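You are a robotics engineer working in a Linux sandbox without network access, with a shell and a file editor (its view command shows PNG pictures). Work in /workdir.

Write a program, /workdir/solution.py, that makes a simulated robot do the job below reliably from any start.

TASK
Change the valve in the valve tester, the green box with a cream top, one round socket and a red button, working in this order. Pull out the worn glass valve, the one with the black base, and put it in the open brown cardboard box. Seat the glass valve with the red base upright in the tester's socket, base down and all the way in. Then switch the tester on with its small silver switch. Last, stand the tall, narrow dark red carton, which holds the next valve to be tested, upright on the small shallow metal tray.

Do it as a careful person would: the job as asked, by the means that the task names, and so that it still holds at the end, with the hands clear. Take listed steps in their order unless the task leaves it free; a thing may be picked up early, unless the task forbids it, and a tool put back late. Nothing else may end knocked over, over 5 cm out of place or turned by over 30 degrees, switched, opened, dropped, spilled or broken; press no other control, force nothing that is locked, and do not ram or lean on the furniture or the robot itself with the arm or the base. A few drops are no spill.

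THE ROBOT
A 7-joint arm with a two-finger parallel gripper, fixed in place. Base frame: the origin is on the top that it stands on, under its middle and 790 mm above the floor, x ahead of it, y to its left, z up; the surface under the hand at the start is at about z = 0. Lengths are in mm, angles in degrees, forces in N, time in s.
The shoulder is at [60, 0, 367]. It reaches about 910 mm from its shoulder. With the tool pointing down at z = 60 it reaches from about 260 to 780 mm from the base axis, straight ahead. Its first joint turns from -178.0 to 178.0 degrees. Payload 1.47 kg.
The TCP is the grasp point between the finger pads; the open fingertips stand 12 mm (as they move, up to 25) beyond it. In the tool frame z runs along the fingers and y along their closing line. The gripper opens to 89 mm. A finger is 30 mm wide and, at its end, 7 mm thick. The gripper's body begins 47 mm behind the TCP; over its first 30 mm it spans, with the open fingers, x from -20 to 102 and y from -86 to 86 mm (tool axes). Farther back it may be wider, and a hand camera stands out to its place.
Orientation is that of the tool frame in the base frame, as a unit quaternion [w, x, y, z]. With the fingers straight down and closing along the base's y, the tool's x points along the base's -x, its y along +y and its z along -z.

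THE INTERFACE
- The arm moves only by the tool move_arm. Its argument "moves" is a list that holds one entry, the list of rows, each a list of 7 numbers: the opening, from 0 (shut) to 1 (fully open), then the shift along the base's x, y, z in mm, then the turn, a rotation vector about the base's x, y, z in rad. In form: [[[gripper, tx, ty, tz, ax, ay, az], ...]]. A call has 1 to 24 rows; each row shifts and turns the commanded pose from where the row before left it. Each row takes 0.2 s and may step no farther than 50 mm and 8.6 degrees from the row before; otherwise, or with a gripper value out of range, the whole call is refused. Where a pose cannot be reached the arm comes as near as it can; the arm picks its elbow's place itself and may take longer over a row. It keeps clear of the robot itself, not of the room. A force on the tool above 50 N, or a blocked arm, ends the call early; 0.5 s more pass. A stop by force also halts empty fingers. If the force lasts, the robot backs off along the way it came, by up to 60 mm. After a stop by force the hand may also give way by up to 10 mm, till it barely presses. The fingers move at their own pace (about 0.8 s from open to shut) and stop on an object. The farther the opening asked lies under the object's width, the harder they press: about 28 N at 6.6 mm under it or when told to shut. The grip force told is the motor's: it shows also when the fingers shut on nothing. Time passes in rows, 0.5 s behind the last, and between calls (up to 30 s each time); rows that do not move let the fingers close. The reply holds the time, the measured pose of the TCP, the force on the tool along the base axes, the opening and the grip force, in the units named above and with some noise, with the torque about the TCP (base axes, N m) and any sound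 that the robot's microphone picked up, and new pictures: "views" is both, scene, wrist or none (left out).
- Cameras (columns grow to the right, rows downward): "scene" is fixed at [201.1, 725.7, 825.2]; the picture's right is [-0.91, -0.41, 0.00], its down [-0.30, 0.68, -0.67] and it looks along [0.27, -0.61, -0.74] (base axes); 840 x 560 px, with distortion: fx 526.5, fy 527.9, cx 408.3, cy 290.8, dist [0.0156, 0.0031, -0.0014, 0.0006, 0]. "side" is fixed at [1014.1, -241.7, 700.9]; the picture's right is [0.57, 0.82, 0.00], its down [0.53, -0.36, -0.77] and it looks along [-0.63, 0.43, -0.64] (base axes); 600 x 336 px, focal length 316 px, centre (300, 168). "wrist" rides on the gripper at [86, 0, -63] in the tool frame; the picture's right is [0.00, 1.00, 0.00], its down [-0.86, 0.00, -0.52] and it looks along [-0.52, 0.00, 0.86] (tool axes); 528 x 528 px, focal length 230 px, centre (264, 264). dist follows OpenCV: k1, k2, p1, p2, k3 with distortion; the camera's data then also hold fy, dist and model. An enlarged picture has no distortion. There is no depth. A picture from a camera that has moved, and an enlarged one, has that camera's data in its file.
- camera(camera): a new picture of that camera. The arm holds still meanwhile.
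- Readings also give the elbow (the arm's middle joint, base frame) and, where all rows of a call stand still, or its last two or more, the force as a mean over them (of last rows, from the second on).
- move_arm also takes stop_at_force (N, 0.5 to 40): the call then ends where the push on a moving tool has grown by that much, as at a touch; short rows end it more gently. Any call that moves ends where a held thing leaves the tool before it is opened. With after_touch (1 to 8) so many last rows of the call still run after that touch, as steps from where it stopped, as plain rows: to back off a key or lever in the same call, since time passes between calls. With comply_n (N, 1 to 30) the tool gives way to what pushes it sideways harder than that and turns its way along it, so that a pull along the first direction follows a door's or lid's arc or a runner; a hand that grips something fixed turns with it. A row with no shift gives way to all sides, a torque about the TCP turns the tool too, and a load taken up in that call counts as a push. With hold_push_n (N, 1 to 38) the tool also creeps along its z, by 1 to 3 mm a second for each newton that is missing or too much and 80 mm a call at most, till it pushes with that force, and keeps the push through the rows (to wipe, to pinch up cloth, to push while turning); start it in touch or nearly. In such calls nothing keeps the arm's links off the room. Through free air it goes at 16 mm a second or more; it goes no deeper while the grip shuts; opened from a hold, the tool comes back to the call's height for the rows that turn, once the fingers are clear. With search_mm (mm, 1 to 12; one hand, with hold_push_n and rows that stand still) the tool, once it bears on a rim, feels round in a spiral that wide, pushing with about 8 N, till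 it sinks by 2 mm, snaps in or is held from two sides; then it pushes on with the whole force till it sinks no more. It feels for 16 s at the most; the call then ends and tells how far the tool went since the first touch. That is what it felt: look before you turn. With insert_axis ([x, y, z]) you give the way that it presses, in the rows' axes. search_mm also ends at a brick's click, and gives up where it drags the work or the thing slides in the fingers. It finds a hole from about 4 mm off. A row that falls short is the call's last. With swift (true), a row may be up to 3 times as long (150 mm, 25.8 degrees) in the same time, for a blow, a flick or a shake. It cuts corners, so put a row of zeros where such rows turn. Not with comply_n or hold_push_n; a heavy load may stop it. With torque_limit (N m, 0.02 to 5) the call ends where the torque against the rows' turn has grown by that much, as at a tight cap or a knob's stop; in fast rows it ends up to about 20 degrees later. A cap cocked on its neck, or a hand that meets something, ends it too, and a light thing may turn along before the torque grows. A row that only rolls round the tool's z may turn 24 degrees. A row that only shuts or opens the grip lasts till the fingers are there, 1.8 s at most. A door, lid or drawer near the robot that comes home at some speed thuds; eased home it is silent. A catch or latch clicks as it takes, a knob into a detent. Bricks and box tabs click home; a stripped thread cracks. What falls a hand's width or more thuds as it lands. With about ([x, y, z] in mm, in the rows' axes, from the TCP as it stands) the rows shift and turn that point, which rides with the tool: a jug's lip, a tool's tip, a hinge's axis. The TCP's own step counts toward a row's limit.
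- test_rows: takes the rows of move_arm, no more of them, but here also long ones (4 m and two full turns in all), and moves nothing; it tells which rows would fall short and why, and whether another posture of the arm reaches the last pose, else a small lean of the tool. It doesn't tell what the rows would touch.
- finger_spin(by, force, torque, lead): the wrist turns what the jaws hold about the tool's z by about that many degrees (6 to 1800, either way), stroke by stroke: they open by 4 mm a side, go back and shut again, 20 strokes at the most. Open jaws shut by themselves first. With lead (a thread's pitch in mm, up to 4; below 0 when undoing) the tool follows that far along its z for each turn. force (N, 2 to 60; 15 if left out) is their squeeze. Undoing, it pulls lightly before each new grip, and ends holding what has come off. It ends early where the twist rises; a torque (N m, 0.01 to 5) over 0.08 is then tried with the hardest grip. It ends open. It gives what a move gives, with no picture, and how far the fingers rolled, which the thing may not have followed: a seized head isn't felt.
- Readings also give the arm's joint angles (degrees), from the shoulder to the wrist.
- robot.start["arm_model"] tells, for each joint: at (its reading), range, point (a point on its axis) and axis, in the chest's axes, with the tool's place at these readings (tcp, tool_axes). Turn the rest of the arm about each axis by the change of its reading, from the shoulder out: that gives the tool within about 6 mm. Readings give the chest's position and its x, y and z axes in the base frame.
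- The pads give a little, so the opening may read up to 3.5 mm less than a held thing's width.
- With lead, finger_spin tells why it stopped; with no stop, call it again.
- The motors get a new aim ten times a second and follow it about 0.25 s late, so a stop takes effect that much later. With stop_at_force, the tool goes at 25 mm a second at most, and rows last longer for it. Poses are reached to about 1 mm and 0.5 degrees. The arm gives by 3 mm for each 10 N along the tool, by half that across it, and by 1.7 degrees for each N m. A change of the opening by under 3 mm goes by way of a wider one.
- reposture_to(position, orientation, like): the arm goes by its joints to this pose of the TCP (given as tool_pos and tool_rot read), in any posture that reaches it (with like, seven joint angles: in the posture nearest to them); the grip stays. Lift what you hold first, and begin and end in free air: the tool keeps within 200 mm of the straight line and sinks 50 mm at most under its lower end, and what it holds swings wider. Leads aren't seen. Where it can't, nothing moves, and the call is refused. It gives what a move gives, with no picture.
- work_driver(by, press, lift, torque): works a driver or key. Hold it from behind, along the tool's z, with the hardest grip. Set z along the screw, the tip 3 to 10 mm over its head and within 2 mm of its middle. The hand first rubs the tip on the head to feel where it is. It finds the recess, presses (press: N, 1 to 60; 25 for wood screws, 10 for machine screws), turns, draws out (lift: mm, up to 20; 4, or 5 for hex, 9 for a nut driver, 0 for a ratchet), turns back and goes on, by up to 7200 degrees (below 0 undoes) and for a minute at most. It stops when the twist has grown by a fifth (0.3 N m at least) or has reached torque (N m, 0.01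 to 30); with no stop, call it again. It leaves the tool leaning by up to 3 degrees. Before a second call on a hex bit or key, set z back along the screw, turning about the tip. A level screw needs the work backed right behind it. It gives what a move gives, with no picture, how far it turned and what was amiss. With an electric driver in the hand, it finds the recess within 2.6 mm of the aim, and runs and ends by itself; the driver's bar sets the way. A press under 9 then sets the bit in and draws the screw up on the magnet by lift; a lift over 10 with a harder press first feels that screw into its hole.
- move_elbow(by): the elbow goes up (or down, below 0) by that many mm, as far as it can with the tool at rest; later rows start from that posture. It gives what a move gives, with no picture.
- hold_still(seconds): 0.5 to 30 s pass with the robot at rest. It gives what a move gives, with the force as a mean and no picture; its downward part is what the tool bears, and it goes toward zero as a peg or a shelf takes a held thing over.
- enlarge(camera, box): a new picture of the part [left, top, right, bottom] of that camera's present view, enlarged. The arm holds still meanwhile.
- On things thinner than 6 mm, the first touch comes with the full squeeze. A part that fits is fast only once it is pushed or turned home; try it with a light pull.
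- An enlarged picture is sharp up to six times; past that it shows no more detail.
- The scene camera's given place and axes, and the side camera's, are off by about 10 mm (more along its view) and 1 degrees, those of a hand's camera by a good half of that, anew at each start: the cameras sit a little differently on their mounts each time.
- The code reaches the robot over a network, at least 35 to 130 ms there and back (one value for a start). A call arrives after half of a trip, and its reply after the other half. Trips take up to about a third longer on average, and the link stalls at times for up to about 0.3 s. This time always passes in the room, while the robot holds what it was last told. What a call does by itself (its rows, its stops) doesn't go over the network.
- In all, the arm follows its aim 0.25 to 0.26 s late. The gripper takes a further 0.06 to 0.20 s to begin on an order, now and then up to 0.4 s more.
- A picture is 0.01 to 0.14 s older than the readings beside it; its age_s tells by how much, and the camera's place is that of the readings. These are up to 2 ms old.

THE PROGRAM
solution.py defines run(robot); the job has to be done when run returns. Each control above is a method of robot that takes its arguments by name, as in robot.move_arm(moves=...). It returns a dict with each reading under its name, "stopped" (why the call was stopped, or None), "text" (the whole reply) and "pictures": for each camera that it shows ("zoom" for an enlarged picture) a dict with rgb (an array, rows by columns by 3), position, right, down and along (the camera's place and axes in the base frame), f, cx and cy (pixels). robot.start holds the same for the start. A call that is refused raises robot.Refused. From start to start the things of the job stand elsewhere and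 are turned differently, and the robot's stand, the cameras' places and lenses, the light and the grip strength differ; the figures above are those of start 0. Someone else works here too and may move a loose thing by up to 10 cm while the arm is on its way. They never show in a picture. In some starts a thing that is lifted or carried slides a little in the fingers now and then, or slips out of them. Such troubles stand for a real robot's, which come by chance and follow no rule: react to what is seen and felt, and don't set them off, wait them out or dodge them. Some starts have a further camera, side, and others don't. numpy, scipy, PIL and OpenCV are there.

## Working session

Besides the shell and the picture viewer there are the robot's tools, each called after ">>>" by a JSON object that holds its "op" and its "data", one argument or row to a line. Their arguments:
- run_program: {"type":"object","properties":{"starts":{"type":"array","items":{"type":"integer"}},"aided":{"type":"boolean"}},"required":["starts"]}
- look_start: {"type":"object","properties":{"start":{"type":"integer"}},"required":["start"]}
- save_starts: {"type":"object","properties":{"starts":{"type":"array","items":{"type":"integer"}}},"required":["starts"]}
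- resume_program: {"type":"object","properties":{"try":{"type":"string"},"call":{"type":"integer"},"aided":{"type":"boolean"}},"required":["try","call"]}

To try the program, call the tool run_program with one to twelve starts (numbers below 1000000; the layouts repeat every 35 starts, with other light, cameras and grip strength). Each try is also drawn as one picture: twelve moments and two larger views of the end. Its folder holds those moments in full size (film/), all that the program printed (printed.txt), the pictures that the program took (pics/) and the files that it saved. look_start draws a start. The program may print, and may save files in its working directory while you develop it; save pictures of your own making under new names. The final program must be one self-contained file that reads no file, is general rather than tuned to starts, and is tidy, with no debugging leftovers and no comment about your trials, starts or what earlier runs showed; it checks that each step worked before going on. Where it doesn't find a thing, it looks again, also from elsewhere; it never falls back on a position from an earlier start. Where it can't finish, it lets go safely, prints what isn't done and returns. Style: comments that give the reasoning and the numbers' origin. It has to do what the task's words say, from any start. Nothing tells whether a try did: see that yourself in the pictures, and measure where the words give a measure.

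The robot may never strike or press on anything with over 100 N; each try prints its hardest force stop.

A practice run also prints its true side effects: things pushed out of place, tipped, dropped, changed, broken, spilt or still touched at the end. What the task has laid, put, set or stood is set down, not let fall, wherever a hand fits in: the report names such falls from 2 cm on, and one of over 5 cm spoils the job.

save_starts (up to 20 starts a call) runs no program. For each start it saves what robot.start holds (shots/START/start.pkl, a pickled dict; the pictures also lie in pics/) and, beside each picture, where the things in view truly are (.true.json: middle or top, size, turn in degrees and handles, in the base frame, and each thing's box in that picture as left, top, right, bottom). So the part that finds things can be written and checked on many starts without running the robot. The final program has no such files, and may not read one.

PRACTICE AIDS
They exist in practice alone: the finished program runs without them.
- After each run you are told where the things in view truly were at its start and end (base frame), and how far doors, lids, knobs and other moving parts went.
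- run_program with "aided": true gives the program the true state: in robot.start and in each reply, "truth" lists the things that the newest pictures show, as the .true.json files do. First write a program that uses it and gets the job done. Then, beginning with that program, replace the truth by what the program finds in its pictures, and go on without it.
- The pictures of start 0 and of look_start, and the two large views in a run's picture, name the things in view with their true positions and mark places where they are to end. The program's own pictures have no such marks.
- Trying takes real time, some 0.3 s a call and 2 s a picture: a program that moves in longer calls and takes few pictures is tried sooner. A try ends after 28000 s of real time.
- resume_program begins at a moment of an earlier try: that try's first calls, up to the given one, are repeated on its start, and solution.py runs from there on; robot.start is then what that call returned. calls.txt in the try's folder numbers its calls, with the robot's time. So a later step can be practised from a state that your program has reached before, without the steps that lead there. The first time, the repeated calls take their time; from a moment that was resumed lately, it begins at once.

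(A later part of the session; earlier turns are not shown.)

```bash
cd /workdir && cat src/d_things.py
```

```text
# ---------------------------------------------------------------- the things of the job

SPINS = np.arange(-150, 151, 10.0)  # the tool's yaw against the arm's heading; the last joint allows a little more


def within(corners, points):
    """Which points lie within the corners' convex hull, seen from above."""
    outline = cv2.convexHull(np.float32(corners[:, :2]))[:, 0]
    sides = np.roll(outline, -1, 0) - outline
    away = points[..., None, :2] - outline
    return (sides[:, 0] * away[..., 1] - sides[:, 1] * away[..., 0] >= 0).all(-1)


class Thing:
    """Something of known shape and size. `foot` is the middle of its underside and `axes` its own frame, z up."""

    name, size = "", (0, 0, 0)
    # Its outline is an edge in `feature` of at least `least`, within `slack` mm of the model's. Where it stands,
    # more than the share `sure` of that outline shows; beside it, one or two sides match at the most.
    feature, least, slack, sure = None, 0.15, 0.8, 0.45
    yaws, lowest, small = [0], 0, False  # the turns to try; its least height in the relief; whether to enlarge it
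    play = (8, 8, 0, 0, 0, 8)  # how far a fit may shift and turn it; it stays on the surface that it stands on
    vouched = False  # set where a search from several sides found it at a place that a single look had doubted

    def __init__(self, foot, axes):
        self.foot, self.axes = np.array(foot, float), np.array(axes, float)

    @property
    def yaw(self):
        return bearing(self.axes[:, 0])

    @property
    def middle(self):
        return self.at([0, 0, self.size[2] / 2])

    @property
    def upright(self):
        return self.axes[2, 2] > 0.95

    def at(self, points):
        return self.foot + np.asarray(points, float) @ self.axes.T

    def local(self, points):
        return (points - self.foot) @ self.axes

    def out_of(self, place, axes):
        """The same thing in the base frame, if it is given in the frame that has this place and these axes."""
        return type(self)(place + axes @ self.foot, axes @ self.axes)

    def into(self, place, axes):
        return self.out_of(-place @ axes, axes.T)

    def corners(self, margin=0.0):
        x, y, z = self.size
        return cuboid((-x / 2 - margin, -y / 2 - margin, -margin), (x / 2 + margin, y / 2 + margin, z + margin))

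    def apart(self, other):
        """How far its corners are, at the most, from those of another estimate of the same thing."""
        return np.linalg.norm(self.at(self.corners()) - other.at(self.corners()), axis=1).max()

    def parts(self):
        """Cuboids (centre, size) in its own frame that the hand keeps off."""
        return [((0, 0, self.size[2] / 2), self.size)]

    def blocks(self):
        return [(self.at(centre), self.axes, size) for centre, size in self.parts()]

    def covers(self, points, margin):
        """Which of these points lie under or over the thing, or within the margin of that."""
        return within(self.at(self.corners(margin)), points)

    @classmethod
    def find(cls, plan):
        """The best of the likely spots whose outline the pictures bear out and whose height is right, or None."""
        best, best_mark = None, 0.0
        for spot, score in plan.best(cls.score, cls.yaws):
            if score < 0.12:
                break
            thing = cls([*spot[:2], 0], turn_z(spot[2]))
            views = plan.open_views(thing)
            if views and np.percentile(np.append(plan.heights[thing.covers(GROUND, 0)], 0), 85) >= cls.lowest:
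                thing, share = thing.fitted(views)
                if share > cls.sure and score * share ** 2 > best_mark:
                    best, best_mark = thing, score * share ** 2
        return best

    def silhouette(self, view, corners, spacing):
        """Points along the outline that a convex solid with these corners has in the picture, evenly spread there."""
        pixels = view.project(self.at(corners))
        ring = cv2.convexHull(np.float32(pixels), clockwise=True, returnPoints=False)[:, 0]
        points, along = [], []
        for a, b in zip(ring, np.roll(ring, -1)):
            count = np.linalg.norm(pixels[b] - pixels[a]) / (spacing * self.scale(view))
            shares = np.linspace(0.08, 0.92, int(np.clip(count, 2, 60)))
            points += [corners[a] + share * (corners[b] - corners[a]) for share in shares]
            along += [unit(corners[b] - corners[a])] * len(shares)
        return np.array(points), np.array(along)

    def scale(self, view):
        """Pixels for each millimetre at its distance."""
        return view.focal / np.linalg.norm(self.middle - view.place)

    def fitted(self, views, play=None, frame=np.eye(3), reach=7.0):
        """A copy moved onto the edges in these pictures, and the share of its outline that was borne out.

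        `play` (mm, degrees) is along and about the axes of `frame`; `reach` is in mm.
        """
        def moved(change):
            return type(self)(self.foot + frame @ change[:3], turn(frame @ change[3:]) @ self.axes)

        edges = {view: self.edges(view) for view in views}

        def outline(change, view):
            thing, (points, along) = moved(change), edges[view]
            return edge_pixels(view, thing.at(points), along @ thing.axes.T)

        per_mm = max(self.scale(view) for view in views)
        slack = max(1.5, self.slack * per_mm)
        reaches = np.maximum(reach * per_mm * np.array([1, 0.6, 0.3, 0.15]), 1.5 * slack)
        change, share = fit_edges(views, type(self).feature, outline, np.zeros(6), play or self.play, reaches,
                                  self.least, slack)
        return moved(change), share


class Place(Thing):
    """Somewhere to set a thing down. spots() gives rows of x, y, z, the lean allowed and the cost of the spot."""

    # The hand comes and leaves `hover` above its lowest pose. A touch that comes over `leeway` mm early is a touch
    # on the rim.
    floor, rim, hover, leeway = 0.0, 0.0, 70.0, 7.0

    def askew(self, attitudes):
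        """The cost of each of these attitudes (axes) of the thing that is set down."""
        return 0.0


class Tester(Place):
    """Its frame: the middle of the panel, x to the right and y to the back for someone reading the panel."""

    name, size, feature, yaws = "valve tester", (200, 170, 60), brightness, range(0, 360, 6)
    sure, floor, rim = 0.4, 60.0, 14.0
    SOCKET = np.array([30, 25, 64.0])  # the floor of the socket, which is 36 mm wide inside
    SWITCH = np.array([-70, -40, 60.0])  # the lever's pivot
    DISPLAY = patch((45, -45), (62, 15), 60, 1.5)

    @staticmethod
    def score(mean):
        """A pale panel with a dark edge, a dark display and a red button."""
        panel = np.concatenate([patch((-45, 30), (85, 85), 60, 8), patch((0, -68), (170, 10), 60, 8),
                                patch((78, 25), (20, 90), 60, 8)])
        return (mean(light, panel) * (1 - mean(light, rectangle((0, 0), (206, 176), 60)[0]))
                * (1 - mean(light, Tester.DISPLAY)) * mean(redness, patch((-20, -50), (12, 8), 65)))

    def edges(self, view):
        (panel, around), (display, along) = rectangle((0, 0), (190, 160), 60), rectangle((45, -45), (74, 24), 60)
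        return np.concatenate([panel, display]), np.concatenate([around, -along])

    def parts(self):
        """Its case, socket, switch and button."""
        return [((0, 0, 30), self.size), ((30, 25, 69), (42, 42, 18)), ((-70, -40, 72), (14, 28, 26)),
                ((-20, -50, 64), (28, 22, 10))]

    def spots(self):
        return np.array([[*self.at(self.SOCKET), 0, 0]])

    def holds(self, valve):
        return valve.upright and np.linalg.norm(self.local(valve.foot) - self.SOCKET) < 7

    def is_on(self, view):
        """Its display then shows figures as bright as the panel beside it; else it is 2 or more darker all over."""
        display, panel = (view.sample(brightness, self.at(self.DISPLAY + [0, y, 0])) for y in (0, 23))
        return np.percentile(np.nan_to_num(display), 90) > np.median(np.nan_to_num(panel, nan=6.0)) - 1

    def calibrated(self, views):
        """Fits the panel's place and the camera's seat on the hand together, and corrects the mount.

        The panel is a flat pattern of known size, so pictures from several sides tell the two apart. The last
        parameter is how far blur makes pale parts spread, in pixels.
        """
        mount, (points, along) = views[0].mount, self.edges(None)

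        def outline(parameters, view):
            if not np.array_equal(mount.fix, parameters[3:9]):
                mount.correct(parameters[3:9])
            pixels, normals = edge_pixels(view, placed(points, parameters), along @ turn_z(parameters[2]).T)
            return pixels + parameters[9] * normals, normals

        best, share = fit_edges(views, brightness, outline, [*self.foot[:2], self.yaw, *mount.fix, 0.6],
                                (20, 20, 5, 6, 6, 12, 0.7, 0.7, 0.7, 0.5), (12, 8, 4, 2, 2), 0.15, 1.5)
        mount.correct(best[3:9] if share > self.sure else np.zeros(6))
        for view in views:
            view.maps.clear()
        if share <= self.sure:
            raise Trouble("the valve tester isn't seen well")
        return Tester([*best[:2], 0], turn_z(best[2]))


class Lamp(Thing):
    """The work lamp over the tester (shade and arm, in the tester's frame). It hangs above the hand camera's view."""

    def parts(self):
        return [((0, -44, 560), (130, 130, 100)), ((-150, 25, 580), (300, 200, 50))]


class Box(Place):
    """Open at the top, 200 by 160 mm inside; its flaps hang down outside."""

    name, size, feature, yaws = "cardboard box", (248, 208, 100), ochre, range(0, 180, 5)
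    least, slack, floor, rim, hover, leeway = 0.08, 3.0, 6.0, 94.0, 115.0, 30.0

    @staticmethod
    def score(mean):
        """Card all over its opening and along its rim, and none just outside that."""
        return (mean(cardboard, patch((0, 0), (190, 150), 100, 10))
                * mean(cardboard, rectangle((0, 0), (204, 164), 100)[0]) ** 2
                * (1 - mean(cardboard, rectangle((0, 0), (230, 190), 100)[0])))

    def edges(self, view):
        """The rim, wherever the flaps don't stand out beyond it in the picture."""
        rim = cuboid((-108, -88, 100), (108, 88, 100))[::2]
        points, along = self.silhouette(view, np.concatenate([rim, cuboid((-124, -104, 25), (124, 104, 25))[::2]]), 8)
        return points[points[:, 2] > 99], along[points[:, 2] > 99]

    def parts(self):
        walls = []
        for side in (-1, 1):
            walls += [((side * 104, 0, 50), (8, 176, 100)), ((0, side * 84, 50), (216, 8, 100)),
                      ((side * 114, 0, 32), (20, 176, 64)), ((0, side * 94, 32), (216, 20, 64))]
        return walls

    def spots(self):
        """Best in the middle and upright. A valve leaning by 12 degrees still rights itself; beyond, it is laid."""
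        floor = patch((0, 0), (150, 110), self.floor, 11)
        return np.array([[*self.at(point), lean, np.hypot(*point[:2]) / 20 + cost]
                         for point in floor for lean, cost in ((0, 0), (12, 12), (30, 40), (90, 45), (-90, 45))])

    def holds(self, thing):
        return (np.abs(self.local(thing.middle)) < (100, 80, 70)).all()

    def is_filled(self, view):
        """Whether something other than card shows on its floor, at least as large as a valve's base (750 sq mm)."""
        return 16 * np.sum(view.sample(cardboard, self.at(patch((0, 0), (180, 140), self.floor, 4))) < 0.3) > 750


class Tray(Place):
    """Sheet metal 2 mm thick; the carton has 16 mm to spare on each side of it."""

    name, size, feature, yaws = "metal tray", (94, 70, 14), brightness, range(0, 180, 5)
    least, slack, sure, floor, rim, hover = 0.1, 1.6, 0.58, 2.0, 12.0, 90.0

    @staticmethod
    def score(mean):
        """A low ring in the relief, grey within. Its rim shines: on each side it is brighter than the bench outside."""
        sides = [mean(brightness, patch(middle, size, 14, 3))
                 - mean(brightness, patch(middle + 6 * unit(np.array(middle, float)), size, 14, 3))
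                 for middle, size in (((44, 0), (0, 60)), ((-44, 0), (0, 60)), ((0, 32), (84, 0)), ((0, -32), (84, 0)))]
        return (np.prod(ramp(np.array(sides), -0.05, 0.5), 0) ** 0.25
                * mean((10, 25), rectangle((0, 0), (90, 66), 14, 4)[0])
                * (1 - mean(coloured, patch((0, 0), (70, 46), 2))) ** 2)

    def edges(self, view):
        return rectangle((0, 0), self.size[:2], 14, 3)

    def spots(self):
        return np.array([[*self.at([x, 0, self.floor]), 0, abs(x) / 2] for x in (0, -12, 12)])

    def askew(self, attitudes):
        """Square with the tray, the carton has most room on it."""
        return 0.15 * np.abs(wrap(bearing(attitudes[..., 0]) - self.yaw, 90))

    def holds(self, thing):
        return thing.upright and (np.abs(self.local(thing.at(thing.corners()))[:, :2]) < (47, 35)).all()


class Bench(Place):
    """Bare bench between the things of the job, where a thing can be stood up, turned or left."""

    name, leeway = "bench", np.inf  # it has no rim, so any touch will do

    def __init__(self, room, item):
        near = item.middle * [1, 1, 0]
        super().__init__(near, turn_z(room.linkage.heading(near)))
        things = [thing for kind, thing in room.things.items() if kind not in (Lamp, type(item))]
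        known = np.concatenate([[near]] + [thing.at(thing.corners()) for thing in things])
        # The bench is convex, so it extends under all that lies between things that stand on it.
        bare = within(known, GROUND) & (ndimage.maximum_filter(room.heights, 17) < 10)
        for thing in things:
            bare &= ~thing.covers(GROUND, 45)
        self.bare = GROUND[::4, ::4][bare[::4, ::4]]
        cramped = 100 - room.gap(self.bare + 100 * UP, type(item))
        self.costs = np.linalg.norm(self.bare - near, axis=1) / 100 + cramped / 5

    def spots(self):
        """Upright if at all possible; else lying, and then not again where there was no room to stand it up."""
        laying = np.where(np.linalg.norm(self.bare - self.foot, axis=1) < 70, 80, 60)
        rows = [[*spot, lean, cost + extra * bool(lean)] for spot, cost, extra in zip(self.bare, self.costs, laying)
                for lean in (0, 90, -90)]
        return np.reshape(rows, (-1, 5))

    def askew(self, attitudes):
        """What lies with its top away from the robot is the easiest to stand up with the next grip."""
        return -20 * attitudes[..., 2] @ self.axes[:, 0]


class Item(Thing):
    """Something to be carried: `width` across where it is gripped, and within `radius` of its long axis."""

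    width, radius = 0.0, 0.0
    slopes, fallen_play = (0,), None  # how steeply it may lie propped on something, and how freely it is then fitted

    @property
    def opening(self):
        """The fingers' opening for coming down round it. What has fallen tends to lie close to other things."""
        if self.upright:
            return self.width + 26
        return self.width * np.abs(unit(np.cross(UP, self.axes[:, 2])) @ self.axes).sum() + 14

    def gripped(self, place, axes):
        """In the axes of a tool that has shut on it there; the fingers centre it and turn it square."""
        held = self.into(place, axes)
        across, along = np.array([0, 1, 0]), unit(held.axes[:, 2] * [1, 0, 1])
        return type(self)(held.middle * [1, 0, 1] - along * self.size[2] / 2,
                          np.column_stack([np.cross(across, along), across, along]))

    def spheres(self):
        """They reach 10 mm beyond the foot, since it may slide that far in the fingers on the way."""
        heights = np.linspace(self.radius - 10, self.size[2] - self.radius, 5)
        return np.array([[*self.at([0, 0, z]), self.radius] for z in heights])

    def grip_yaws(self, heading):
        return heading + SPINS

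    def grips(self, heading):
        """Groups of (poses, costs); all poses of a group hold the thing in the same way.

        A deep grip leaves most length to slide along. A slight lean outward suits the arm, and turns the camera
        toward the thing.
        """
        if not self.upright:
            yield from self.lying_grips(heading)
            return
        yaws = self.grip_yaws(heading)
        for depth, shallow in ((28, 0), (19, 6), (10, 14), (2, 24)):
            for pitch, awkward in ((10, 0), (20, 0.5), (0, 1), (28, 2), (-10, 3), (36, 4), (45, 7)):
                poses = np.array([[*self.at([0, 0, self.size[2] - depth]), yaw, pitch] for yaw in yaws])
                yield poses, shallow + awkward + np.abs(yaws - heading) / 40

    def lying_grips(self, heading):
        """The hand leans so that a quarter turn about the closing line stands the thing up, or else stays steep.

        Best is a grip near the top end with the fingertips just over what it lies on; in a tight spot they only
        reach past its axis.
        """
        toward_top, half = bearing(self.axes[:, 2]), self.size[0] / 2
        holds = np.array([[*self.at([0, 0, self.size[2] - back]) - below * UP, abs(back - 25) / 4 + half - below]
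                          for back in (15, 25, 35, 50, 65) for below in (half - 3.5, 4)])
        for side, pitch in ((0, -25), (180, 60), (0, -33), (180, 48), (0, -15), (0, 0), (180, 0), (0, 20), (180, 20)):
            # How far the fingers' lower corners hang under the TCP.
            hang = fingertip(self.width) * np.cos(np.radians(pitch)) + 15 * abs(np.sin(np.radians(pitch)))
            spin = wrap(toward_top + side - heading)
            poses = np.array([[*hold[:3] + hang * UP, heading + spin, pitch] for hold in holds])
            yield poses, holds[:, 3] + abs(spin) / 40

    @classmethod
    def find_fallen(cls, plan, room):
        """Standing or lying anywhere: a blob of its size that is new in the relief, with its colours and outline."""
        new = (room.gap(GROUND + plan.heights[..., None] * UP) > 12) & within(plan.grid.reshape(-1, 2), GROUND)
        labels, count = ndimage.label(ndimage.binary_closing(new))
        guesses = []
        for blob in (labels == label for label in range(1, count + 1)):
            if not 12 <= blob.sum() <= 350:
                continue
            cells = GROUND[blob]
            middle = cells.mean(0)
            floor = max([0] + [thing.floor for thing in room.things.values()
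                               if isinstance(thing, Place) and thing.covers(middle, 0)])
            if np.percentile(plan.heights[blob], 80) - floor > 0.65 * cls.size[2]:
                guesses += [cls(middle + floor * UP, turn_z(yaw)) for yaw in cls.yaws[::3]]
            # The blob lacks whatever part is plain or lies close to another thing, so it may be off to either end.
            along = np.linalg.eigh(np.cov(cells.T))[1][:, 2]
            middle += along * np.percentile((cells - middle) @ along, [2, 98]).mean() + floor * UP
            for way in (along, -along):
                for slope in cls.slopes:
                    axes = np.column_stack([UP, np.cross(way, UP), way]) @ turn([0, slope, 0])
                    foot = middle + (np.abs(axes[2]) @ cls.size * UP - cls.size[2] * axes[:, 2]) / 2
                    guesses += [cls(foot + off * way, axes) for off in (0, -10, 10)]
        fits = [guess.fitted(plan.views, None if guess.upright else cls.fallen_play, reach=10.0)
                for guess in guesses if guess.likeness(plan) > 0.2]
        thing, share = max(fits, key=lambda fit: fit[1] * fit[0].likeness(plan), default=(None, 0))
        return thing if share > cls.sure else None

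    def shows(self, plan, feature, z, aside=0.0):
        """The feature's mean in the pictures at this height on its long axis, or aside of that."""
        return plan.at(feature, self.at(patch((0, aside), (8, 8), z)))


class Carton(Item):
    """Square in plan, so it is gripped across either pair of faces."""

    name, size, feature, yaws = "dark red carton", (38, 38, 95), blush, range(0, 90, 8)
    least, slack, lowest, width, radius = 0.08, 1.2, 75, 38.0, 26.0
    slopes, fallen_play = (0, 20, 45), (8, 8, 6, 10, 10, 10)

    @staticmethod
    def score(mean):
        """Red from its top down to its foot, and not red round its top."""
        return (mean(redness, patch((0, 0), (30, 30), 95)) * mean(redness, patch((0, 0), (26, 26), 55))
                * mean(redness, patch((0, 0), (26, 26), 10))
                * (1 - mean(redness, rectangle((0, 0), (48, 48), 95, 4)[0])))

    def edges(self, view):
        """Between the fingers its top lies in the hand's shadow, so the side toward the camera stands out as well."""
        corners = self.corners()
        points, along = self.silhouette(view, corners, 2.5)
        if np.linalg.norm(self.at([0, 0, 95]) - view.place) < 130:
            side = self.silhouette(view, corners[np.argsort(corners[:, :2] @ self.local(view.place)[:2])[4:]], 2.5)
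            upper = side[0][:, 2] > 94
            points, along = np.concatenate([points, side[0][upper]]), np.concatenate([along, side[1][upper]])
        return points, along

    def likeness(self, plan):
        return self.shows(plan, redness, 50)

    def righted(self, views):
        """The same carton with its ends told apart: two faces have a white band 33 mm from the foot."""
        band = []
        for face in map(turn_z, (0, 90, 180, 270)):
            points = self.at(np.array([[(19, y, z) for y in (-10, 10)] for z in (95 - 33, 33)]) @ face.T)
            band += [np.subtract(*view.sample(redness, points).mean(1)) for view in views
                     if unit(self.local(view.place) - 19 * face[:, 0]) @ face[:, 0] > 0.15]
        return self if np.nansum(band) >= 0 else Carton(self.at([0, 0, 95]), self.axes * [1, -1, -1])

    def grip_yaws(self, heading):
        return heading + wrap(self.yaw + 90 * np.arange(4) - heading)


class Valve(Item):
    """A base 31 mm wide and 21 high under a glass 28 mm wide."""

    size, small, width, radius = (31, 31, 81), True, 28.0, 16.0

    @property
    def play(self):
        """Standing, it looks the same however it is turned."""
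        return (8, 8, 0, 0, 0, 0 if self.upright else 8)

    def edges(self, view):
        """Clear glass shows little outline, so these are mainly the base's."""
        if not self.upright:
            return self.silhouette(view, np.concatenate([circle(15.5, z)[0] for z in (0, 21)]), 1.5)
        eye = self.local(view.place)
        # The near foot of the glass is an edge that faces inward.
        points, along = circle(14.1, 21, bearing(eye) + np.arange(-75, 76, 5))
        return tuple(np.concatenate(part) for part in zip((points, -along), *self.lines(eye)))

    @classmethod
    def find_on(cls, tester, heights):
        """Glass has no colour to go by; a valve on the tester is known as the thing of its height there."""
        high = tester.covers(GROUND, 10) & (heights > 110) & (heights < 165)
        labels, count = ndimage.label(ndimage.binary_closing(high))
        if count == 0:
            return None
        blob = labels == 1 + np.argmax(np.bincount(labels.ravel())[1:])
        middle, socket = GROUND[blob].mean(0), tester.at(Tester.SOCKET)
        if blob.sum() < 5:
            return None
        return cls(socket if np.linalg.norm((middle - socket)[:2]) < 14 else middle + 60 * UP, np.eye(3))


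class RedValve(Valve):
    """The new valve, which stands on the bench."""

    name, feature, least, lowest = "valve with the red base", blush, 0.08, 40

    @staticmethod
    def score(mean):
        """A red ring of the base's size, with no red round it or above it."""
        return (mean(redness, circle(12, 10)[0]) * (1 - mean(redness, circle(23, 10)[0])) ** 2
                * (1 - mean(redness, patch((0, 0), (12, 12), 55))))

    def likeness(self, plan):
        return self.shows(plan, redness, 10) * (1 - self.shows(plan, redness, 65))

    def lines(self, eye):
        """The base's near lower edge, its far upper edge, and its two sides, whose spacing tells its distance."""
        near, graze = bearing(eye), np.degrees(np.arccos(15.5 / max(15.5, np.hypot(*eye[:2]))))
        yield circle(15.5, 0, near + np.arange(-75, 76, 5))
        yield circle(15.5, 20, near + np.r_[70:150:5, 215:295:5])
        for side in (-1, 1) if graze > 60 else ():
            points = 15.3 * compass(near + side * graze) + np.arange(1, 20)[:, None] * UP
            yield points, np.tile(side * UP, (len(points), 1))


class WornValve(Valve):
    """The old valve, which stands on the tester."""

    name, feature, least, slack, sure = "valve with the black base", darkness, 0.05, 0.7, 0.5

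    @classmethod
    def find(cls, plan):
        """It has no colour to score the bench by; find_on and find_fallen go by the relief instead."""
        return None

    def edges(self, view):
        """Lying, its glass shows too, as a little darker than the ground under it."""
        points, along = super().edges(view)
        if self.upright:
            return points, along
        glass = np.concatenate([circle(radius, z)[0] for radius, z in ((14, 22), (14, 68), (10, 77), (4, 81))])
        more, ahead = self.silhouette(view, glass, 1.5)
        return np.concatenate([points, more[more[:, 2] > 24]]), np.concatenate([along, ahead[more[:, 2] > 24]])

    def likeness(self, plan):
        """All along, it is 0.3 to 0.7 darker than the bench beside it; only its middle line may shine."""
        dark = np.array([[self.shows(plan, darkness, z, aside) for aside in (-24, -10, 10, 24)] for z in (10, 40, 65)])
        contrast = dark[:, 1:3].mean(1) - dark[:, ::3].min(1)
        return ramp(contrast.min(), 0, 0.4) * (1 - self.shows(plan, coloured, 10))

    def lines(self, eye):
        """The base's side mirrors the panel; what stands out is its upper rim and the silvered dome."""
        yield circle(15.4, 20, bearing(eye) + np.arange(-110, 111, 5))
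        yield circle(12.4, 68, bearing(eye) + np.arange(70, 291, 5))
```

```bash
cd /workdir && cat dev/after.sh dev/hook_drop.py dev/tail.py dev/st.py; ls dev; for r in 210 212; do echo == $r; dev/after.sh 025_start$r 40 200; done
```

```text
#!/bin/bash
# trace from the first trouble on
sed -n '/PRINT/,$p' /workdir/runs/$1/trace.txt | grep -v back_off | sed 's/the force on the tool changed by as much as was asked; the commanded pos[^[]*/F /; s/  */ /g' | cut -c1-${3:-170} | head -${2:-60}
def HOOK(rb):
    import zlib
    rng=np.random.default_rng(zlib.crc32(np.asarray(rb.start['pictures']['wrist']['rgb']).tobytes())+SALT)
    which=(KINDS[rng.integers(len(KINDS))],rng.choice([0,0,rng.uniform(0,1)]),rng.choice([-1,1])*rng.uniform(10,28))
    log('HOOK',which); put=Job.put; done=[]
    def put2(self,place):
        arm=self.arm
        if type(arm.held) is which[0] and not done:
            done.append(1); pose=raised(self.plan_put(arm.held,place)[1],place.hover)
            P=between([arm.pose]+self.room.route(arm.pose,pose,self.spheres()),30,7); P=list(P[:int(which[1]*len(P))])
            p=(P[-1] if P else arm.pose).copy(); p[4]+=which[2]
            if self.room.clearance(p[None],self.spheres())[0]<5: p[4]-=2*which[2]
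            if self.room.clearance(p[None],self.spheres())[0]<5: p[4]+=which[2]
            arm.follow(P+[p]); arm.opening=60; h=arm.held; arm.held=None; arm.send([[0]*6]); arm.held=h; arm.grip(0)
        return put(self,place)
    Job.put=put2
SALT=3; KINDS=[Carton,RedValve,RedValve,WornValve]


# ======== DEV ONLY
import pickle, time, traceback, builtins
np.set_printoptions(precision=1, suppress=True, linewidth=200)
_LOG = []
def log(*a): _LOG.append(' '.join(str(x) for x in a))
def print(*a): log('PRINT', *a); builtins.print(*a)
class Rec:
    def __init__(s, robot): s.r = robot; s.start = robot.start; s.Refused = robot.Refused; s.log = [('start', {}, robot.start, 'start')]; s.stack = ['']; s.truth = robot.start.get('truth', []); s.clock = 0
    def __getattr__(s, n):
        def f(**k):
            r = getattr(s.r, n)(**k); s.log.append((n, k, r, s.stack[-1])); s.clock = r.get('clock', s.clock)
            if r.get('pictures'): s.truth = r.get('truth', [])
            if r.get('stopped'): log('    STOP', len(s.log) - 1, r['stopped'][:90], r.get('tool_pos'), r.get('force'), r.get('width'))
            snd = [l for l in r.get('text', '').split('\n') if 'heard' in l]
            if snd: log('    SOUND', len(s.log) - 1, snd)
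            return r
        return f
    def save(s):
        for n, k, r, t in s.log:
            for c, p in (r.get('pictures') or {}).items():
                if 'rgb' in p: p['png'] = cv2.imencode('.png', p.pop('rgb'))[1]
        pickle.dump(s.log, open('log.pkl', 'wb')); open('trace.txt', 'w').write('\n'.join(_LOG) + '\n')
_TN = {'Box': 'mailing carton', 'Carton': 'boxed power valve', 'Tray': 'parts tray', 'RedValve': 'power valve', 'WornValve': 'power valve', 'Tester': 'valve tester socket'}
def _fmt(x, rb=None):
    if isinstance(x, type): return x.__name__
    if isinstance(x, Thing):
        o = '%s%s y%.0f t%.0f' % (type(x).__name__, x.foot, x.yaw, np.degrees(np.arccos(np.clip(x.axes[2, 2], -1, 1))))
        c = [t for t in (rb.truth if rb else []) if t['name'] == _TN.get(type(x).__name__)]
        if c:
            m = x.at(Tester.SOCKET) if isinstance(x, Tester) else x.middle
            t = min(c, key=lambda t: np.linalg.norm(np.array(t.get('centre', t.get('top'))) - m)); o += ' err%s tt%s' % (m - t.get('centre', t.get('top')), t.get('tilt'))
        return o
    if isinstance(x, tuple): return '(' + ', '.join(_fmt(y, rb) for y in x) + ')'
    if isinstance(x, (float, np.floating)): return '%.2f' % x
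    if isinstance(x, (Plan, View, list)): return type(x).__name__
    return str(x)
def _trace(rb, cls, name, quiet=False, after=None):
    f = getattr(cls, name)
    def g(self, *a, **k):
        tag = name + ''.join('_' + x.__name__ for x in a[:1] if isinstance(x, type)); rb.stack.append(tag); t = time.process_time(); i = len(rb.log); out = '!'
        try:
            out = f(self, *a, **k); return out
        finally:
            rb.stack.pop()
            if not quiet: log('[%d-%d t%.0f c%.1f] %s(%s) -> %s %s' % (i, len(rb.log) - 1, rb.clock, time.process_time() - t, name, ', '.join(_fmt(x) for x in a), _fmt(out, rb), after(self, *a) if after else ''))
    setattr(cls, name, g)
_run = run
def run(robot):
    rb = Rec(robot); t0 = time.time()
    for n in ('survey', 'recognise', 'confirm', 'plan_take', 'take', 'put', 'switch_on', 'back_off'): _trace(rb, Job, n)
    for n in ('look_at', 'need'): _trace(rb, Job, n, quiet=True)
    _trace(rb, Job, 'check_grip', after=lambda j: _fmt(j.arm.held.out_of(j.arm.place, j.arm.axes), rb) if j.arm.held else '')
    _trace(rb, Job, 'lower', after=lambda j, p, pl: '%s gap %.0f' % (j.arm.place - p[:3], j.room.clearance(p[None], hand_spheres(50))[0]))
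    ft = Thing.fitted
    def fitted(self, views, *a, **k):
        r = ft(self, views, *a, **k)
        if rb.stack[-1].startswith(('confirm', 'recog')) and (len(views) == 1 or r[1] > .3): log('      fit %.2f' % r[1], _fmt(r[0], rb))
        if rb.stack[-1] == 'check_grip': _G.append(r)
        if len(_G) == 18: b = max(_G, key=lambda x: x[1]); log('      grip first %.2f best %.2f' % (_G[0][1], b[1]), _fmt(b[0], rb)); _G.clear()
        return r
    _G = []; Thing.fitted = fitted
    on = Tester.is_on
    def is_on(self, view): log('      display %.2f' % (np.nanpercentile(view.sample(brightness, self.at(self.DISPLAY)), 90) - np.nanmedian(view.sample(brightness, self.at(self.DISPLAY + [0, 23, 0]))))); return on(self, view)
    Tester.is_on = is_on
    if 'HOOK' in globals(): HOOK(rb)
    try: _run(rb)
    except Exception: log(traceback.format_exc()); builtins.print(traceback.format_exc()[-900:])
    finally: log('real %.0f clock %.0f' % (time.time() - t0, rb.clock)); rb.save()
"""offline job state after the survey of a logged run (cached)"""
from t_grip import *
class Fake:
    class Refused(Exception): pass
    def __init__(s,start): s.start=start
def state(path):
    r=setup(path); job=Job(Fake(r.L[0][2])); job.mount=r.mount; f=f'/workdir/tmp/st_{r.name}.pkl'
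    if os.path.exists(f):
        h,th=pickle.load(open(f,'rb')); job.room.set_fixtures(h)
        for n,(foot,axes) in th.items(): job.things[globals()[n]]=globals()[n](foot,axes)
    else:
        sv=r.views('survey')[:12]; t=Tester([*r.panel[:2],0],turn_z(r.panel[2])).fitted(sv)[0]
        job.things[Lamp]=Lamp(t.foot,t.axes); plan=Plan(sv,relief(sv),GROUND[0,0,:2],GROUND[-1,-1,:2]); job.room.set_fixtures(plan.heights); job.room.note(t)
        for k in (Box,Tray,Carton,RedValve,WornValve): job.recognise(k,plan)
        pickle.dump((job.room.heights,{k.__name__:(v.foot,v.axes) for k,v in job.things.items()}),open(f,'wb'))
    return r,job
def scan(r,idx,place):
    vs=[v for v in r.V if v.i in idx]; return Plan(vs,relief(vs),np.array(place[:2])-200.,np.array(place[:2])+200.)
def hmap(job,extra=()):
    im=cv2.applyColorMap(np.uint8(np.clip(job.room.heights*2,0,255)),cv2.COLORMAP_TURBO)[::-1,::-1]; im=cv2.resize(im,None,fx=4,fy=4,interpolation=cv2.INTER_NEAREST)
    for t in list(job.things.values())+list(extra):
        if isinstance(t,Lamp): continue
        c=t.at(t.corners()); px=np.column_stack([(902.5-c[:,1])*.8,(1002.5-c[:,0])*.8]); cv2.polylines(im,[cv2.convexHull(px.astype(np.int32))],True,(255,255,255),1)
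    return im
__pycache__
after.sh
aided.py
base.py
boxreach.py
calls.py
camv.py
chk_link.py
cube.py
digest.py
hand.py
hook_both.py
hook_drop.py
hook_mix.py
hook_move.py
inhand.py
lamp.py
logs.py
mkst.py
mont.py
moved.py
planchk.py
planchk3.py
pv.py
showlog.py
st.py
sub.py
summ.py
sw_test.py
t_all.py
t_box0.py
t_box1.py
t_box2.py
t_cal.py
t_chain.py
t_col.py
t_conf.py
t_conf2.py
t_disp.py
t_fall.py
t_fallen.py
t_find.py
t_fp.py
t_grip.py
t_grip2.py
t_grip3.py
t_grip4.py
t_hand.py
t_hand2.py
t_hand3.py
t_hand4.py
t_left.py
t_lie.py
t_mc.py
t_mem.py
t_mvs.py
t_on.py
t_on2.py
t_on3.py
t_panel0.py
t_panel1.py
t_plan.py
t_red0.py
t_red1.py
t_sw.py
t_tray.py
t_tray3.py
t_tray4.py
t_vis.py
t_worn.py
t_worn0.py
t_worn1.py
t_worn2.py
t_worn3.py
tail.py
== 210
PRINT Trying again: the valve with the red base slipped out of the fingers
 fit 0.79 RedValve[614.9 41.6 15.5] y0 t90 err[0. 1. 0.5] tt91
 fit 0.75 RedValve[615. 41.5 15.5] y0 t90 err[-0. 0.8 0.5] tt91
 fit 0.79 RedValve[614.9 41.6 15.5] y0 t90 err[0. 1. 0.5] tt91
[85-84 t179 c2.0] recognise(RedValve, Plan) -> RedValve[614.9 41.6 15.5] y0 t90 err[0. 1. 0.5] tt91 
[85-84 t179 c0.1] plan_take(RedValve[614.9 41.6 15.5] y0 t90, Tester[735.3 -14. 0. ] y-135 t0) -> (inf, None) 
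[85-84 t179 c0.1] plan_take(RedValve[614.9 41.6 15.5] y0 t90, Bench[587. 71. 0.] y8 t0) -> (inf, None) 
PRINT Trying again: the hand has no room to take the valve with the red base
 fit 0.73 RedValve[614.6 41. 15.5] y0 t90 err[-0. 0.7 0.5] tt91
 fit 0.73 RedValve[614.6 40.8 15.5] y0 t90 err[0.2 0.7 0.5] tt91
 fit 0.74 RedValve[614.6 41. 15.5] y0 t90 err[-0. 0.7 0.5] tt91
[95-94 t204 c2.6] recognise(RedValve, Plan) -> RedValve[614.6 41. 15.5] y0 t90 err[-0. 0.7 0.5] tt91 
[95-94 t204 c0.1] plan_take(RedValve[614.6 41. 15.5] y0 t90, Tester[735.3 -14. 0. ] y-135 t0) -> (inf, None) 
[95-94 t204 c0.1] plan_take(RedValve[614.6 41. 15.5] y0 t90, Bench[587. 70.7 0. ] y8 t0) -> (inf, None) 
PRINT Trying again: the hand has no room to take the valve with the red base
 fit 0.74 RedValve[614.7 41.1 15.5] y0 t90 err[0.1 0.8 0.5] tt91
 fit 0.75 RedValve[614.8 40.9 15.5] y0 t90 err[0.5 0.8 0.5] tt91
 fit 0.75 RedValve[614.7 41.1 15.5] y0 t90 err[0.1 0.8 0.5] tt91
[105-104 t233 c1.3] recognise(RedValve, Plan) -> RedValve[614.8 40.9 15.5] y0 t90 err[0.5 0.8 0.5] tt91 
[105-104 t233 c0.1] plan_take(RedValve[614.8 40.9 15.5] y0 t90, Tester[735.3 -14. 0. ] y-135 t0) -> (inf, None) 
[105-104 t233 c0.1] plan_take(RedValve[614.8 40.9 15.5] y0 t90, Bench[587.5 70.8 0. ] y8 t0) -> (inf, None) 
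PRINT Trying again: the hand has no room to take the valve with the red base
 fit 0.79 RedValve[615. 41.5 15.5] y0 t90 err[0.2 0.9 0.5] tt91
 fit 0.76 RedValve[615. 41.3 15.5] y0 t90 err[0.4 1. 0.5] tt91
 fit 0.78 RedValve[615. 41.4 15.5] y0 t90 err[0.2 1. 0.5] tt91
[115-114 t258 c1.9] recognise(RedValve, Plan) -> RedValve[615. 41.5 15.5] y0 t90 err[0.2 0.9 0.5] tt91 
[115-114 t258 c0.1] plan_take(RedValve[615. 41.5 15.5] y0 t90, Tester[735.3 -14. 0. ] y-135 t0) -> (inf, None) 
[115-114 t258 c0.1] plan_take(RedValve[615. 41.5 15.5] y0 t90, Bench[587.2 70.9 0. ] y8 t0) -> (inf, None) 
PRINT Trying again: the hand has no room to take the valve with the red base
 fit 0.70 RedValve[614.6 41.3 15.5] y0 t90 err[-0.1 0.8 0.5] tt91
 fit 0.74 RedValve[614.8 41. 15.5] y0 t90 err[0.2 0.7 0.5] tt91
 fit 0.70 RedValve[614.6 41.3 15.5] y0 t90 err[-0.2 0.8 0.5] tt91
[125-124 t284 c1.0] recognise(RedValve, Plan) -> RedValve[614.8 41. 15.5] y0 t90 err[0.2 0.7 0.5] tt91 
[125-124 t284 c0.1] plan_take(RedValve[614.8 41. 15.5] y0 t90, Tester[735.3 -14. 0. ] y-135 t0) -> (inf, None) 
[125-124 t284 c0.1] plan_take(RedValve[614.8 41. 15.5] y0 t90, Bench[587.2 70.7 0. ] y8 t0) -> (inf, None) 
PRINT Trying again: the hand has no room to take the valve with the red base
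 fit 0.74 RedValve[614.6 41.1 15.5] y0 t90 err[0.1 0.9 0.5] tt91
 fit 0.75 RedValve[614.7 41. 15.5] y0 t90 err[0.2 0.8 0.5] tt91
 fit 0.72 RedValve[614.5 41.1 15.5] y0 t90 err[0.1 0.9 0.5] tt91
[135-134 t308 c1.3] recognise(RedValve, Plan) -> RedValve[614.7 41. 15.5] y0 t90 err[0.2 0.8 0.5] tt91 
== 212
PRINT Trying again: the valve with the red base slipped out of the fingers
 fit 0.31 RedValve[631.7 122.6 0. ] y0 t0 err[ 12.7 -23.4 18.5] tt109
 fit 0.37 RedValve[640.3 114.4 15.5] y0 t90 err[ 1. 3.4 -6.5] tt109
 fit 0.37 RedValve[640.3 114.4 15.5] y0 t90 err[ 0.9 3.4 -6.5] tt109
 fit 0.38 RedValve[640.3 114.5 15.5] y0 t90 err[ 0.9 3.5 -6.5] tt109
[85-84 t179 c2.1] recognise(RedValve, Plan) -> None 
 fit 0.37 RedValve[632.6 123.4 0. ] y0 t0 err[ 13.6 -22.6 18.5] tt109
 fit 0.42 RedValve[636.4 117.1 15.5] y0 t90 err[ 0.1 7.7 -6.5] tt109
 fit 0.43 RedValve[636.5 118.4 15.5] y0 t90 err[-2.4 7.6 -6.5] tt109
 fit 0.41 RedValve[636.7 117.7 15.5] y0 t90 err[-1.1 7.5 -6.5] tt109
[95-94 t199 c3.3] recognise(RedValve, Plan) -> None 
 fit 0.30 RedValve[540.2 54.3 0. ] y0 t0 err[-78.8 -91.7 18.5] tt109
 fit 0.39 RedValve[664.1 303. 0. ] y0 t0 err[ 45.1 157. 18.5] tt109
 fit 0.33 RedValve[661.9 305.4 0. ] y0 t0 err[ 42.9 159.4 18.5] tt109
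[105-104 t222 c3.2] recognise(RedValve, Plan) -> None 
[111-110 t239 c0.3] recognise(RedValve, Plan) -> None 
[117-116 t250 c0.2] recognise(RedValve, Plan) -> None 
[127-126 t266 c0.3] recognise(RedValve, Plan) -> None 
 fit 0.44 RedValve[632. 122.5 0. ] y0 t0 err[ 13. -23.5 18.5] tt109
 fit 0.40 RedValve[636.6 112.8 15.5] y0 t90 err[ 1.9 4.2 -6.5] tt109
 fit 0.40 RedValve[636.7 112.9 15.5] y0 t90 err[ 2.1 4.2 -6.5] tt109
 fit 0.39 RedValve[636.6 112.8 15.5] y0 t90 err[ 2. 4.2 -6.5] tt109
[137-136 t284 c1.8] recognise(RedValve, Plan) -> None 
 fit 0.43 RedValve[631.6 123.7 0. ] y0 t0 err[ 12.6 -22.3 18.5] tt109
 fit 0.40 RedValve[635.6 117.2 15.5] y0 t90 err[-2.2 7.1 -6.5] tt109
 fit 0.39 RedValve[635.6 117.1 15.5] y0 t90 err[-2.3 6.9 -6.5] tt109
 fit 0.42 RedValve[635.9 117.8 15.5] y0 t90 err[-3.3 6.8 -6.5] tt109
[147-146 t303 c2.8] recognise(RedValve, Plan) -> None 
 fit 0.38 RedValve[665.6 300.7 0. ] y0 t0 err[ 46.6 154.7 18.5] tt109
[157-156 t323 c3.2] recognise(RedValve, Plan) -> None 
 fit 0.32 RedValve[648.8 117.1 15.5] y0 t90 err[ 4.1 2.4 -6.5] tt109
 fit 0.40 RedValve[648.6 116.1 15.5] y0 t90 err[ 6.3 3.3 -6.5] tt109
 fit 0.32 RedValve[648.7 116.4 15.5] y0 t90 err[ 5.6 3. -6.5] tt109
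[171-170 t357 c1.9] recognise(RedValve, Plan) -> None 
[181-180 t383 c0.2] recognise(RedValve, Plan) -> None 
[191-190 t402 c0.2] recognise(RedValve, Plan) -> None 
PRINT Giving up: the valve with the red base isn't found
PRINT Not done: seating the new valve; switching the tester on; standing the carton on the tray
real 1013 clock 409
```

```bash
cd /workdir && cat dev/t_fallen.py dev/t_lie.py dev/t_grip.py | cut -c1-260; for r in 225 222 217; do echo == $r; dev/after.sh 025_start$r 60 200 | grep -v '^ fit'; done
```

```text
"""every search round of logged carton drops through find_fallen"""
from st import *
import re
def rounds(path):
    out=[]; last=None
    for l in open(path+'/trace.txt'):
        m=re.match(r'\[(\d+)-\d+ .*recognise\((\w+), Plan\)',l)
        if m and m[2]=='Carton' and int(m[1])>100: out.append(int(m[1]))
    return out
for p in sys.argv[1:]:
    r,job=state('../runs/'+p); L=r.L; job.last_known[Carton]=job.things.pop(Carton); job.things.pop(RedValve,None); job.things.pop(WornValve,None)
    prev=0
    for end in rounds('../runs/'+p)[:int(os.environ.get('N',4))]:
        idx=[v.i for v in r.V if prev<=v.i<end and L[v.i][3]=='look_at' and v.i>end-16][-5:]; prev=end
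        tr=[t for i in idx for t in L[i][2].get('truth',[]) if t['name']=='boxed power valve']
        if not tr: print(p,end,'not in view'); continue
        c=np.array(tr[0]['centre']); plan=scan(r,idx,c); t0=time.time()
        shares=[]; ft=Thing.fitted
        def fitted(s,*a,**k): x=ft(s,*a,**k); shares.append(x[1]); return x
        Thing.fitted=fitted; th=Carton.find_fallen(plan,job.room); Thing.fitted=ft
        print(p,end,len(idx),'true',c,tr[0]['tilt'],'->',None if th is None else (np.round(th.middle-c,1),round(np.degrees(np.arccos(th.righted(plan.views).axes[2,2]))),round(th.opening)),'n %d best %.2f t %.0f'%(len(shares),max(shares+[0]),time.time()-t0),flu
"""random lying things: does the chain of plans stand them at their goal?"""
from t_mc import *
seed=int(sys.argv[1])
for n in range(seed,seed+int(sys.argv[2])):
    rng=np.random.default_rng(n); f=FS[rng.integers(len(FS))]; job=load_state(f,START); kind,goal=((Carton,Tray),(RedValve,Tester))[n%2]
    job.things.pop(WornValve); old=job.things.pop(kind)
    if kind is Carton: job.things.pop(RedValve)
    for i in range(2000):
        m=old.foot+(job.things[goal].foot-old.foot)*rng.uniform(0,1)+[*rng.normal(0,50,2),0]; way=compass(rng.uniform(0,360)); m[2]=kind.size[0]/2
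        t=kind(m-way*kind.size[2]/2,np.column_stack([UP,np.cross(way,UP),way]))
        if job.room.gap(t.at([[0,0,z] for z in np.linspace(10,kind.size[2]-10,6)])).min()>kind.size[0]/2-.01 and height_at(job.room.heights,t.at(t.corners())).max()<10: break
    steps=[]; t0=time.process_time(); s0='%s %s (%d,%d) top %.0f'%(f[16:-4],kind.__name__,*m[:2],wrap(bearing(way)-job.linkage.heading(m)))
    for k in range(4):
        job.things[kind]=t; place=job.things[goal]; c,pose=job.plan_take(t,place)
        if pose is None: place=Bench(job.room,t); c,pose=job.plan_take(t,place)
        if pose is None: steps.append('NOROOM'); break
        held=t.into(pose[:3],tool_axes(pose)); p2=job.plan_put(held,place)[1]; t=held.out_of(p2[:3],tool_axes(p2))
        steps.append('%s(%.0f p%.0f>%.0f)'%('goal' if type(place) is goal else 'stand' if t.upright else 'lay',c,pose[4],p2[4]))
        if type(place) is goal: break
    print(n,s0,' '.join(steps),'t%.0f'%(time.process_time()-t0),flush=True)
"""replays check_grip on logged pictures: collects (view, believed-in-hand, truth-in-hand)"""
from pv import *
import re
def setup(path):
    r=Run(path); f=f'/workdir/tmp/cal_{r.name}.npy'
    sv=r.views('survey')
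    r.mount.bench_tint=np.zeros(2)
    r.mount.bench_tint=np.nanmedian([sample(tint(v),v.project(GROUND[40:130:2,80:190:2])) for v in sv[:12]],(0,1,2))
    if os.path.exists(f): r.mount.correct(np.load(f))
    else:
        t=Tester([*r.panel[:2],0],turn_z(r.panel[2])); t=t.calibrated(sv[:12]); t.calibrated(sv[:12]+r.views('look_from','look_at')[:3]); np.save(f,r.mount.fix)
    for v in r.V: v.maps.clear()
    return r
def cases(r,kind):
    name={RedValve:'power valve',Carton:'boxed power valve'}[kind]; out=[]; ref=None
    for v in r.V:
        u=tr(v,name,v.tool_place)
        if u is None or np.linalg.norm(np.array(u['centre'])-v.tool_place)>60: continue
        if v.tag=='confirm_'+kind.__name__: ref=(v,u)
        if v.tag=='check_grip' and ref: out.append((v,u,ref))
    return out
if __name__=='__main__':
    data=[]
    for p in sys.argv[1:]:
        r=setup(p)
        for kind in (RedValve,Carton):
            for v,u,ref in cases(r,kind):
                v.maps.clear(); ref[0].maps.clear(); data.append((r.name,kind.__name__,v,u,ref))
                print(r.name,kind.__name__,v.i,v.tool_axes.T@(np.array(u['centre'])-v.tool_place),u['tilt'],'ref',ref[0].tool_axes.T@(np.array(ref[1]['centre'])-ref[0].tool_place),'pitch %.0f'%np.degrees(np.arcsin(v.tool_axes[2,0])),u.keys() if len(data)==1 el
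== 225
PRINT Trying again: the valve with the black base slipped out of the fingers
[57-56 t142 c2.1] recognise(WornValve, Plan) -> None 
[63-62 t160 c0.2] recognise(WornValve, Plan) -> None 
[69-68 t174 c0.5] recognise(WornValve, Plan) -> None 
[79-78 t192 c0.3] recognise(WornValve, Plan) -> None 
[92-91 t217 c3.9] recognise(WornValve, Plan) -> None 
[102-101 t241 c0.1] recognise(WornValve, Plan) -> None 
[116-115 t271 c0.7] recognise(WornValve, Plan) -> None 
[126-125 t292 c0.7] recognise(WornValve, Plan) -> None 
[136-135 t314 c2.5] recognise(WornValve, Plan) -> None 
[146-145 t337 c1.3] recognise(WornValve, Plan) -> None 
[156-155 t356 c0.4] recognise(WornValve, Plan) -> None 
[166-165 t377 c0.1] recognise(WornValve, Plan) -> None 
PRINT Giving up: the valve with the black base isn't found
PRINT Not done: putting the worn valve in the box; seating the new valve; switching the tester on; standing the carton on the tray
real 925 clock 382
== 222
PRINT Trying again: the valve with the black base slipped out of the fingers
[60-59 t145 c1.1] recognise(WornValve, Plan) -> WornValve[417.2 413.4 6. ] y0 t0 err[ 0.2 -0.6 -0.5] tt0 
[60-59 t145 c0.3] plan_take(RedValve[363.9 206.2 0. ] y0 t0, Tester[735.5 -13.7 0. ] y-135 t0) -> (5.09, [363.9 206.2 53. 24.1 10. ]) 
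[61-62 t157 c0.1] confirm(RedValve) -> [0.3 0.3 0. ] 
[66-67 t164 c0.1] confirm(RedValve) -> [-0.6 0.2 0. ] 
[60-71 t169 c2.7] take(RedValve, [363.9 206.2 53. 24.1 10. ]) -> None 
[73-73 t178 c0.1] confirm(Tester) -> [ 0.3 -0.2 0. ] 
 grip first 0.88 best 0.89 RedValve[731.9 -53.2 138.9] y176 t0 err[-0.9 -0.3 0.4] tt0
[74-75 t179 c1.9] check_grip() -> None RedValve[732.1 -53.3 135.7] y176 t0 err[-1.1 -0.4 -2.8] tt0
 STOP 80 stopped in row 5: F [732.2, -52.0, 112.2] [0.1, 0.0, -0.2] 27.6
[77-81 t190 c0.0] lower([732. -52.7 118.4 -4.5 9.9], Tester[735.8 -13.9 0. ] y-135 t0) -> True [ 0.3 0.7 -6.2] gap 16
[84-85 t193 c0.1] confirm(RedValve) -> [0. 0.7 0. ] 
[72-85 t193 c4.8] put(Tester[735.5 -13.7 0. ] y-135 t0) -> True 
[87-87 t198 c0.1] confirm(Tester) -> [-0.7 0.1 0. ] 
 SOUND 95 ['heard: click']
 display 0.27
[86-100 t218 c1.5] switch_on(0) -> True 
[101-100 t218 c0.2] plan_take(Carton[550.8 200.3 0. ] y72 t0, Tray[629.8 146.2 0. ] y36 t0) -> (2.98, [550.8 200.3 67. 71.6 0. ]) 
[102-102 t223 c0.1] confirm(Carton) -> [-0.2 -0.6 0. ] 
[107-107 t230 c0.1] confirm(Carton) -> [-0.4 0. 0. ] 
[101-114 t239 c0.2] take(Carton, [550.8 200.3 67. 71.6 0. ]) -> None 
[116-116 t242 c0.1] confirm(Tray) -> [ 0.5 -0.5 0. ] 
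 grip first 0.87 best 0.89 Carton[629.1 146.6 91.8] y-146 t0 err[ 0.2 -0.5 0.3] tt0
[117-117 t243 c1.2] check_grip() -> None Carton[629.2 146.5 91.5] y-146 t0 err[ 0.3 -0.6 -0. ] tt0
 STOP 121 stopped in row 3: F [631.0, 145.9, 69.2] [0.1, 0.3, 1.6] 38.1
[119-122 t253 c0.0] lower([630.6 146. 69.1 34.3 -0. ], Tray[630.3 145.8 0. ] y36 t0) -> True [ 0.4 -0.1 0.1] gap 32
[125-125 t257 c0.1] confirm(Carton) -> [0.7 0.4 0. ] 
[115-125 t257 c1.6] put(Tray[629.8 146.2 0. ] y36 t0) -> True 
PRINT All steps are done.
real 691 clock 261
== 217
PRINT Trying again: the dark red carton slipped out of the fingers
[126-125 t250 c5.6] recognise(Carton, Plan) -> Carton[500.2 240.7 33.2] y-132 t90 err[0.2 0.5 0.1] tt90 
PRINT Trying again: there is no clear way for the arm
[126-125 t250 c0.1] plan_take(Carton[500.2 240.7 33.2] y-132 t90, Tray[562.2 212.4 0. ] y57 t0) -> (inf, None) 
[126-125 t250 c0.1] plan_take(Carton[500.2 240.7 33.2] y-132 t90, Bench[533.2 206.5 0. ] y24 t0) -> (inf, None) 
PRINT Trying again: the hand has no room to take the dark red carton
[136-135 t286 c7.0] recognise(Carton, Plan) -> Carton[566.1 172.4 33.6] y-171 t91 err[ 0.2 0.7 -0.1] tt90 
[140-139 t310 c0.1] plan_take(Carton[499.9 240.8 33.5] y-139 t90, Tray[562.2 212.4 0. ] y57 t0) -> (inf, None) 
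[140-139 t310 c0.1] plan_take(Carton[499.9 240.8 33.5] y-139 t90, Bench[532.9 206.7 0. ] y24 t0) -> (inf, None) 
PRINT Trying again: the hand has no room to take the dark red carton
```

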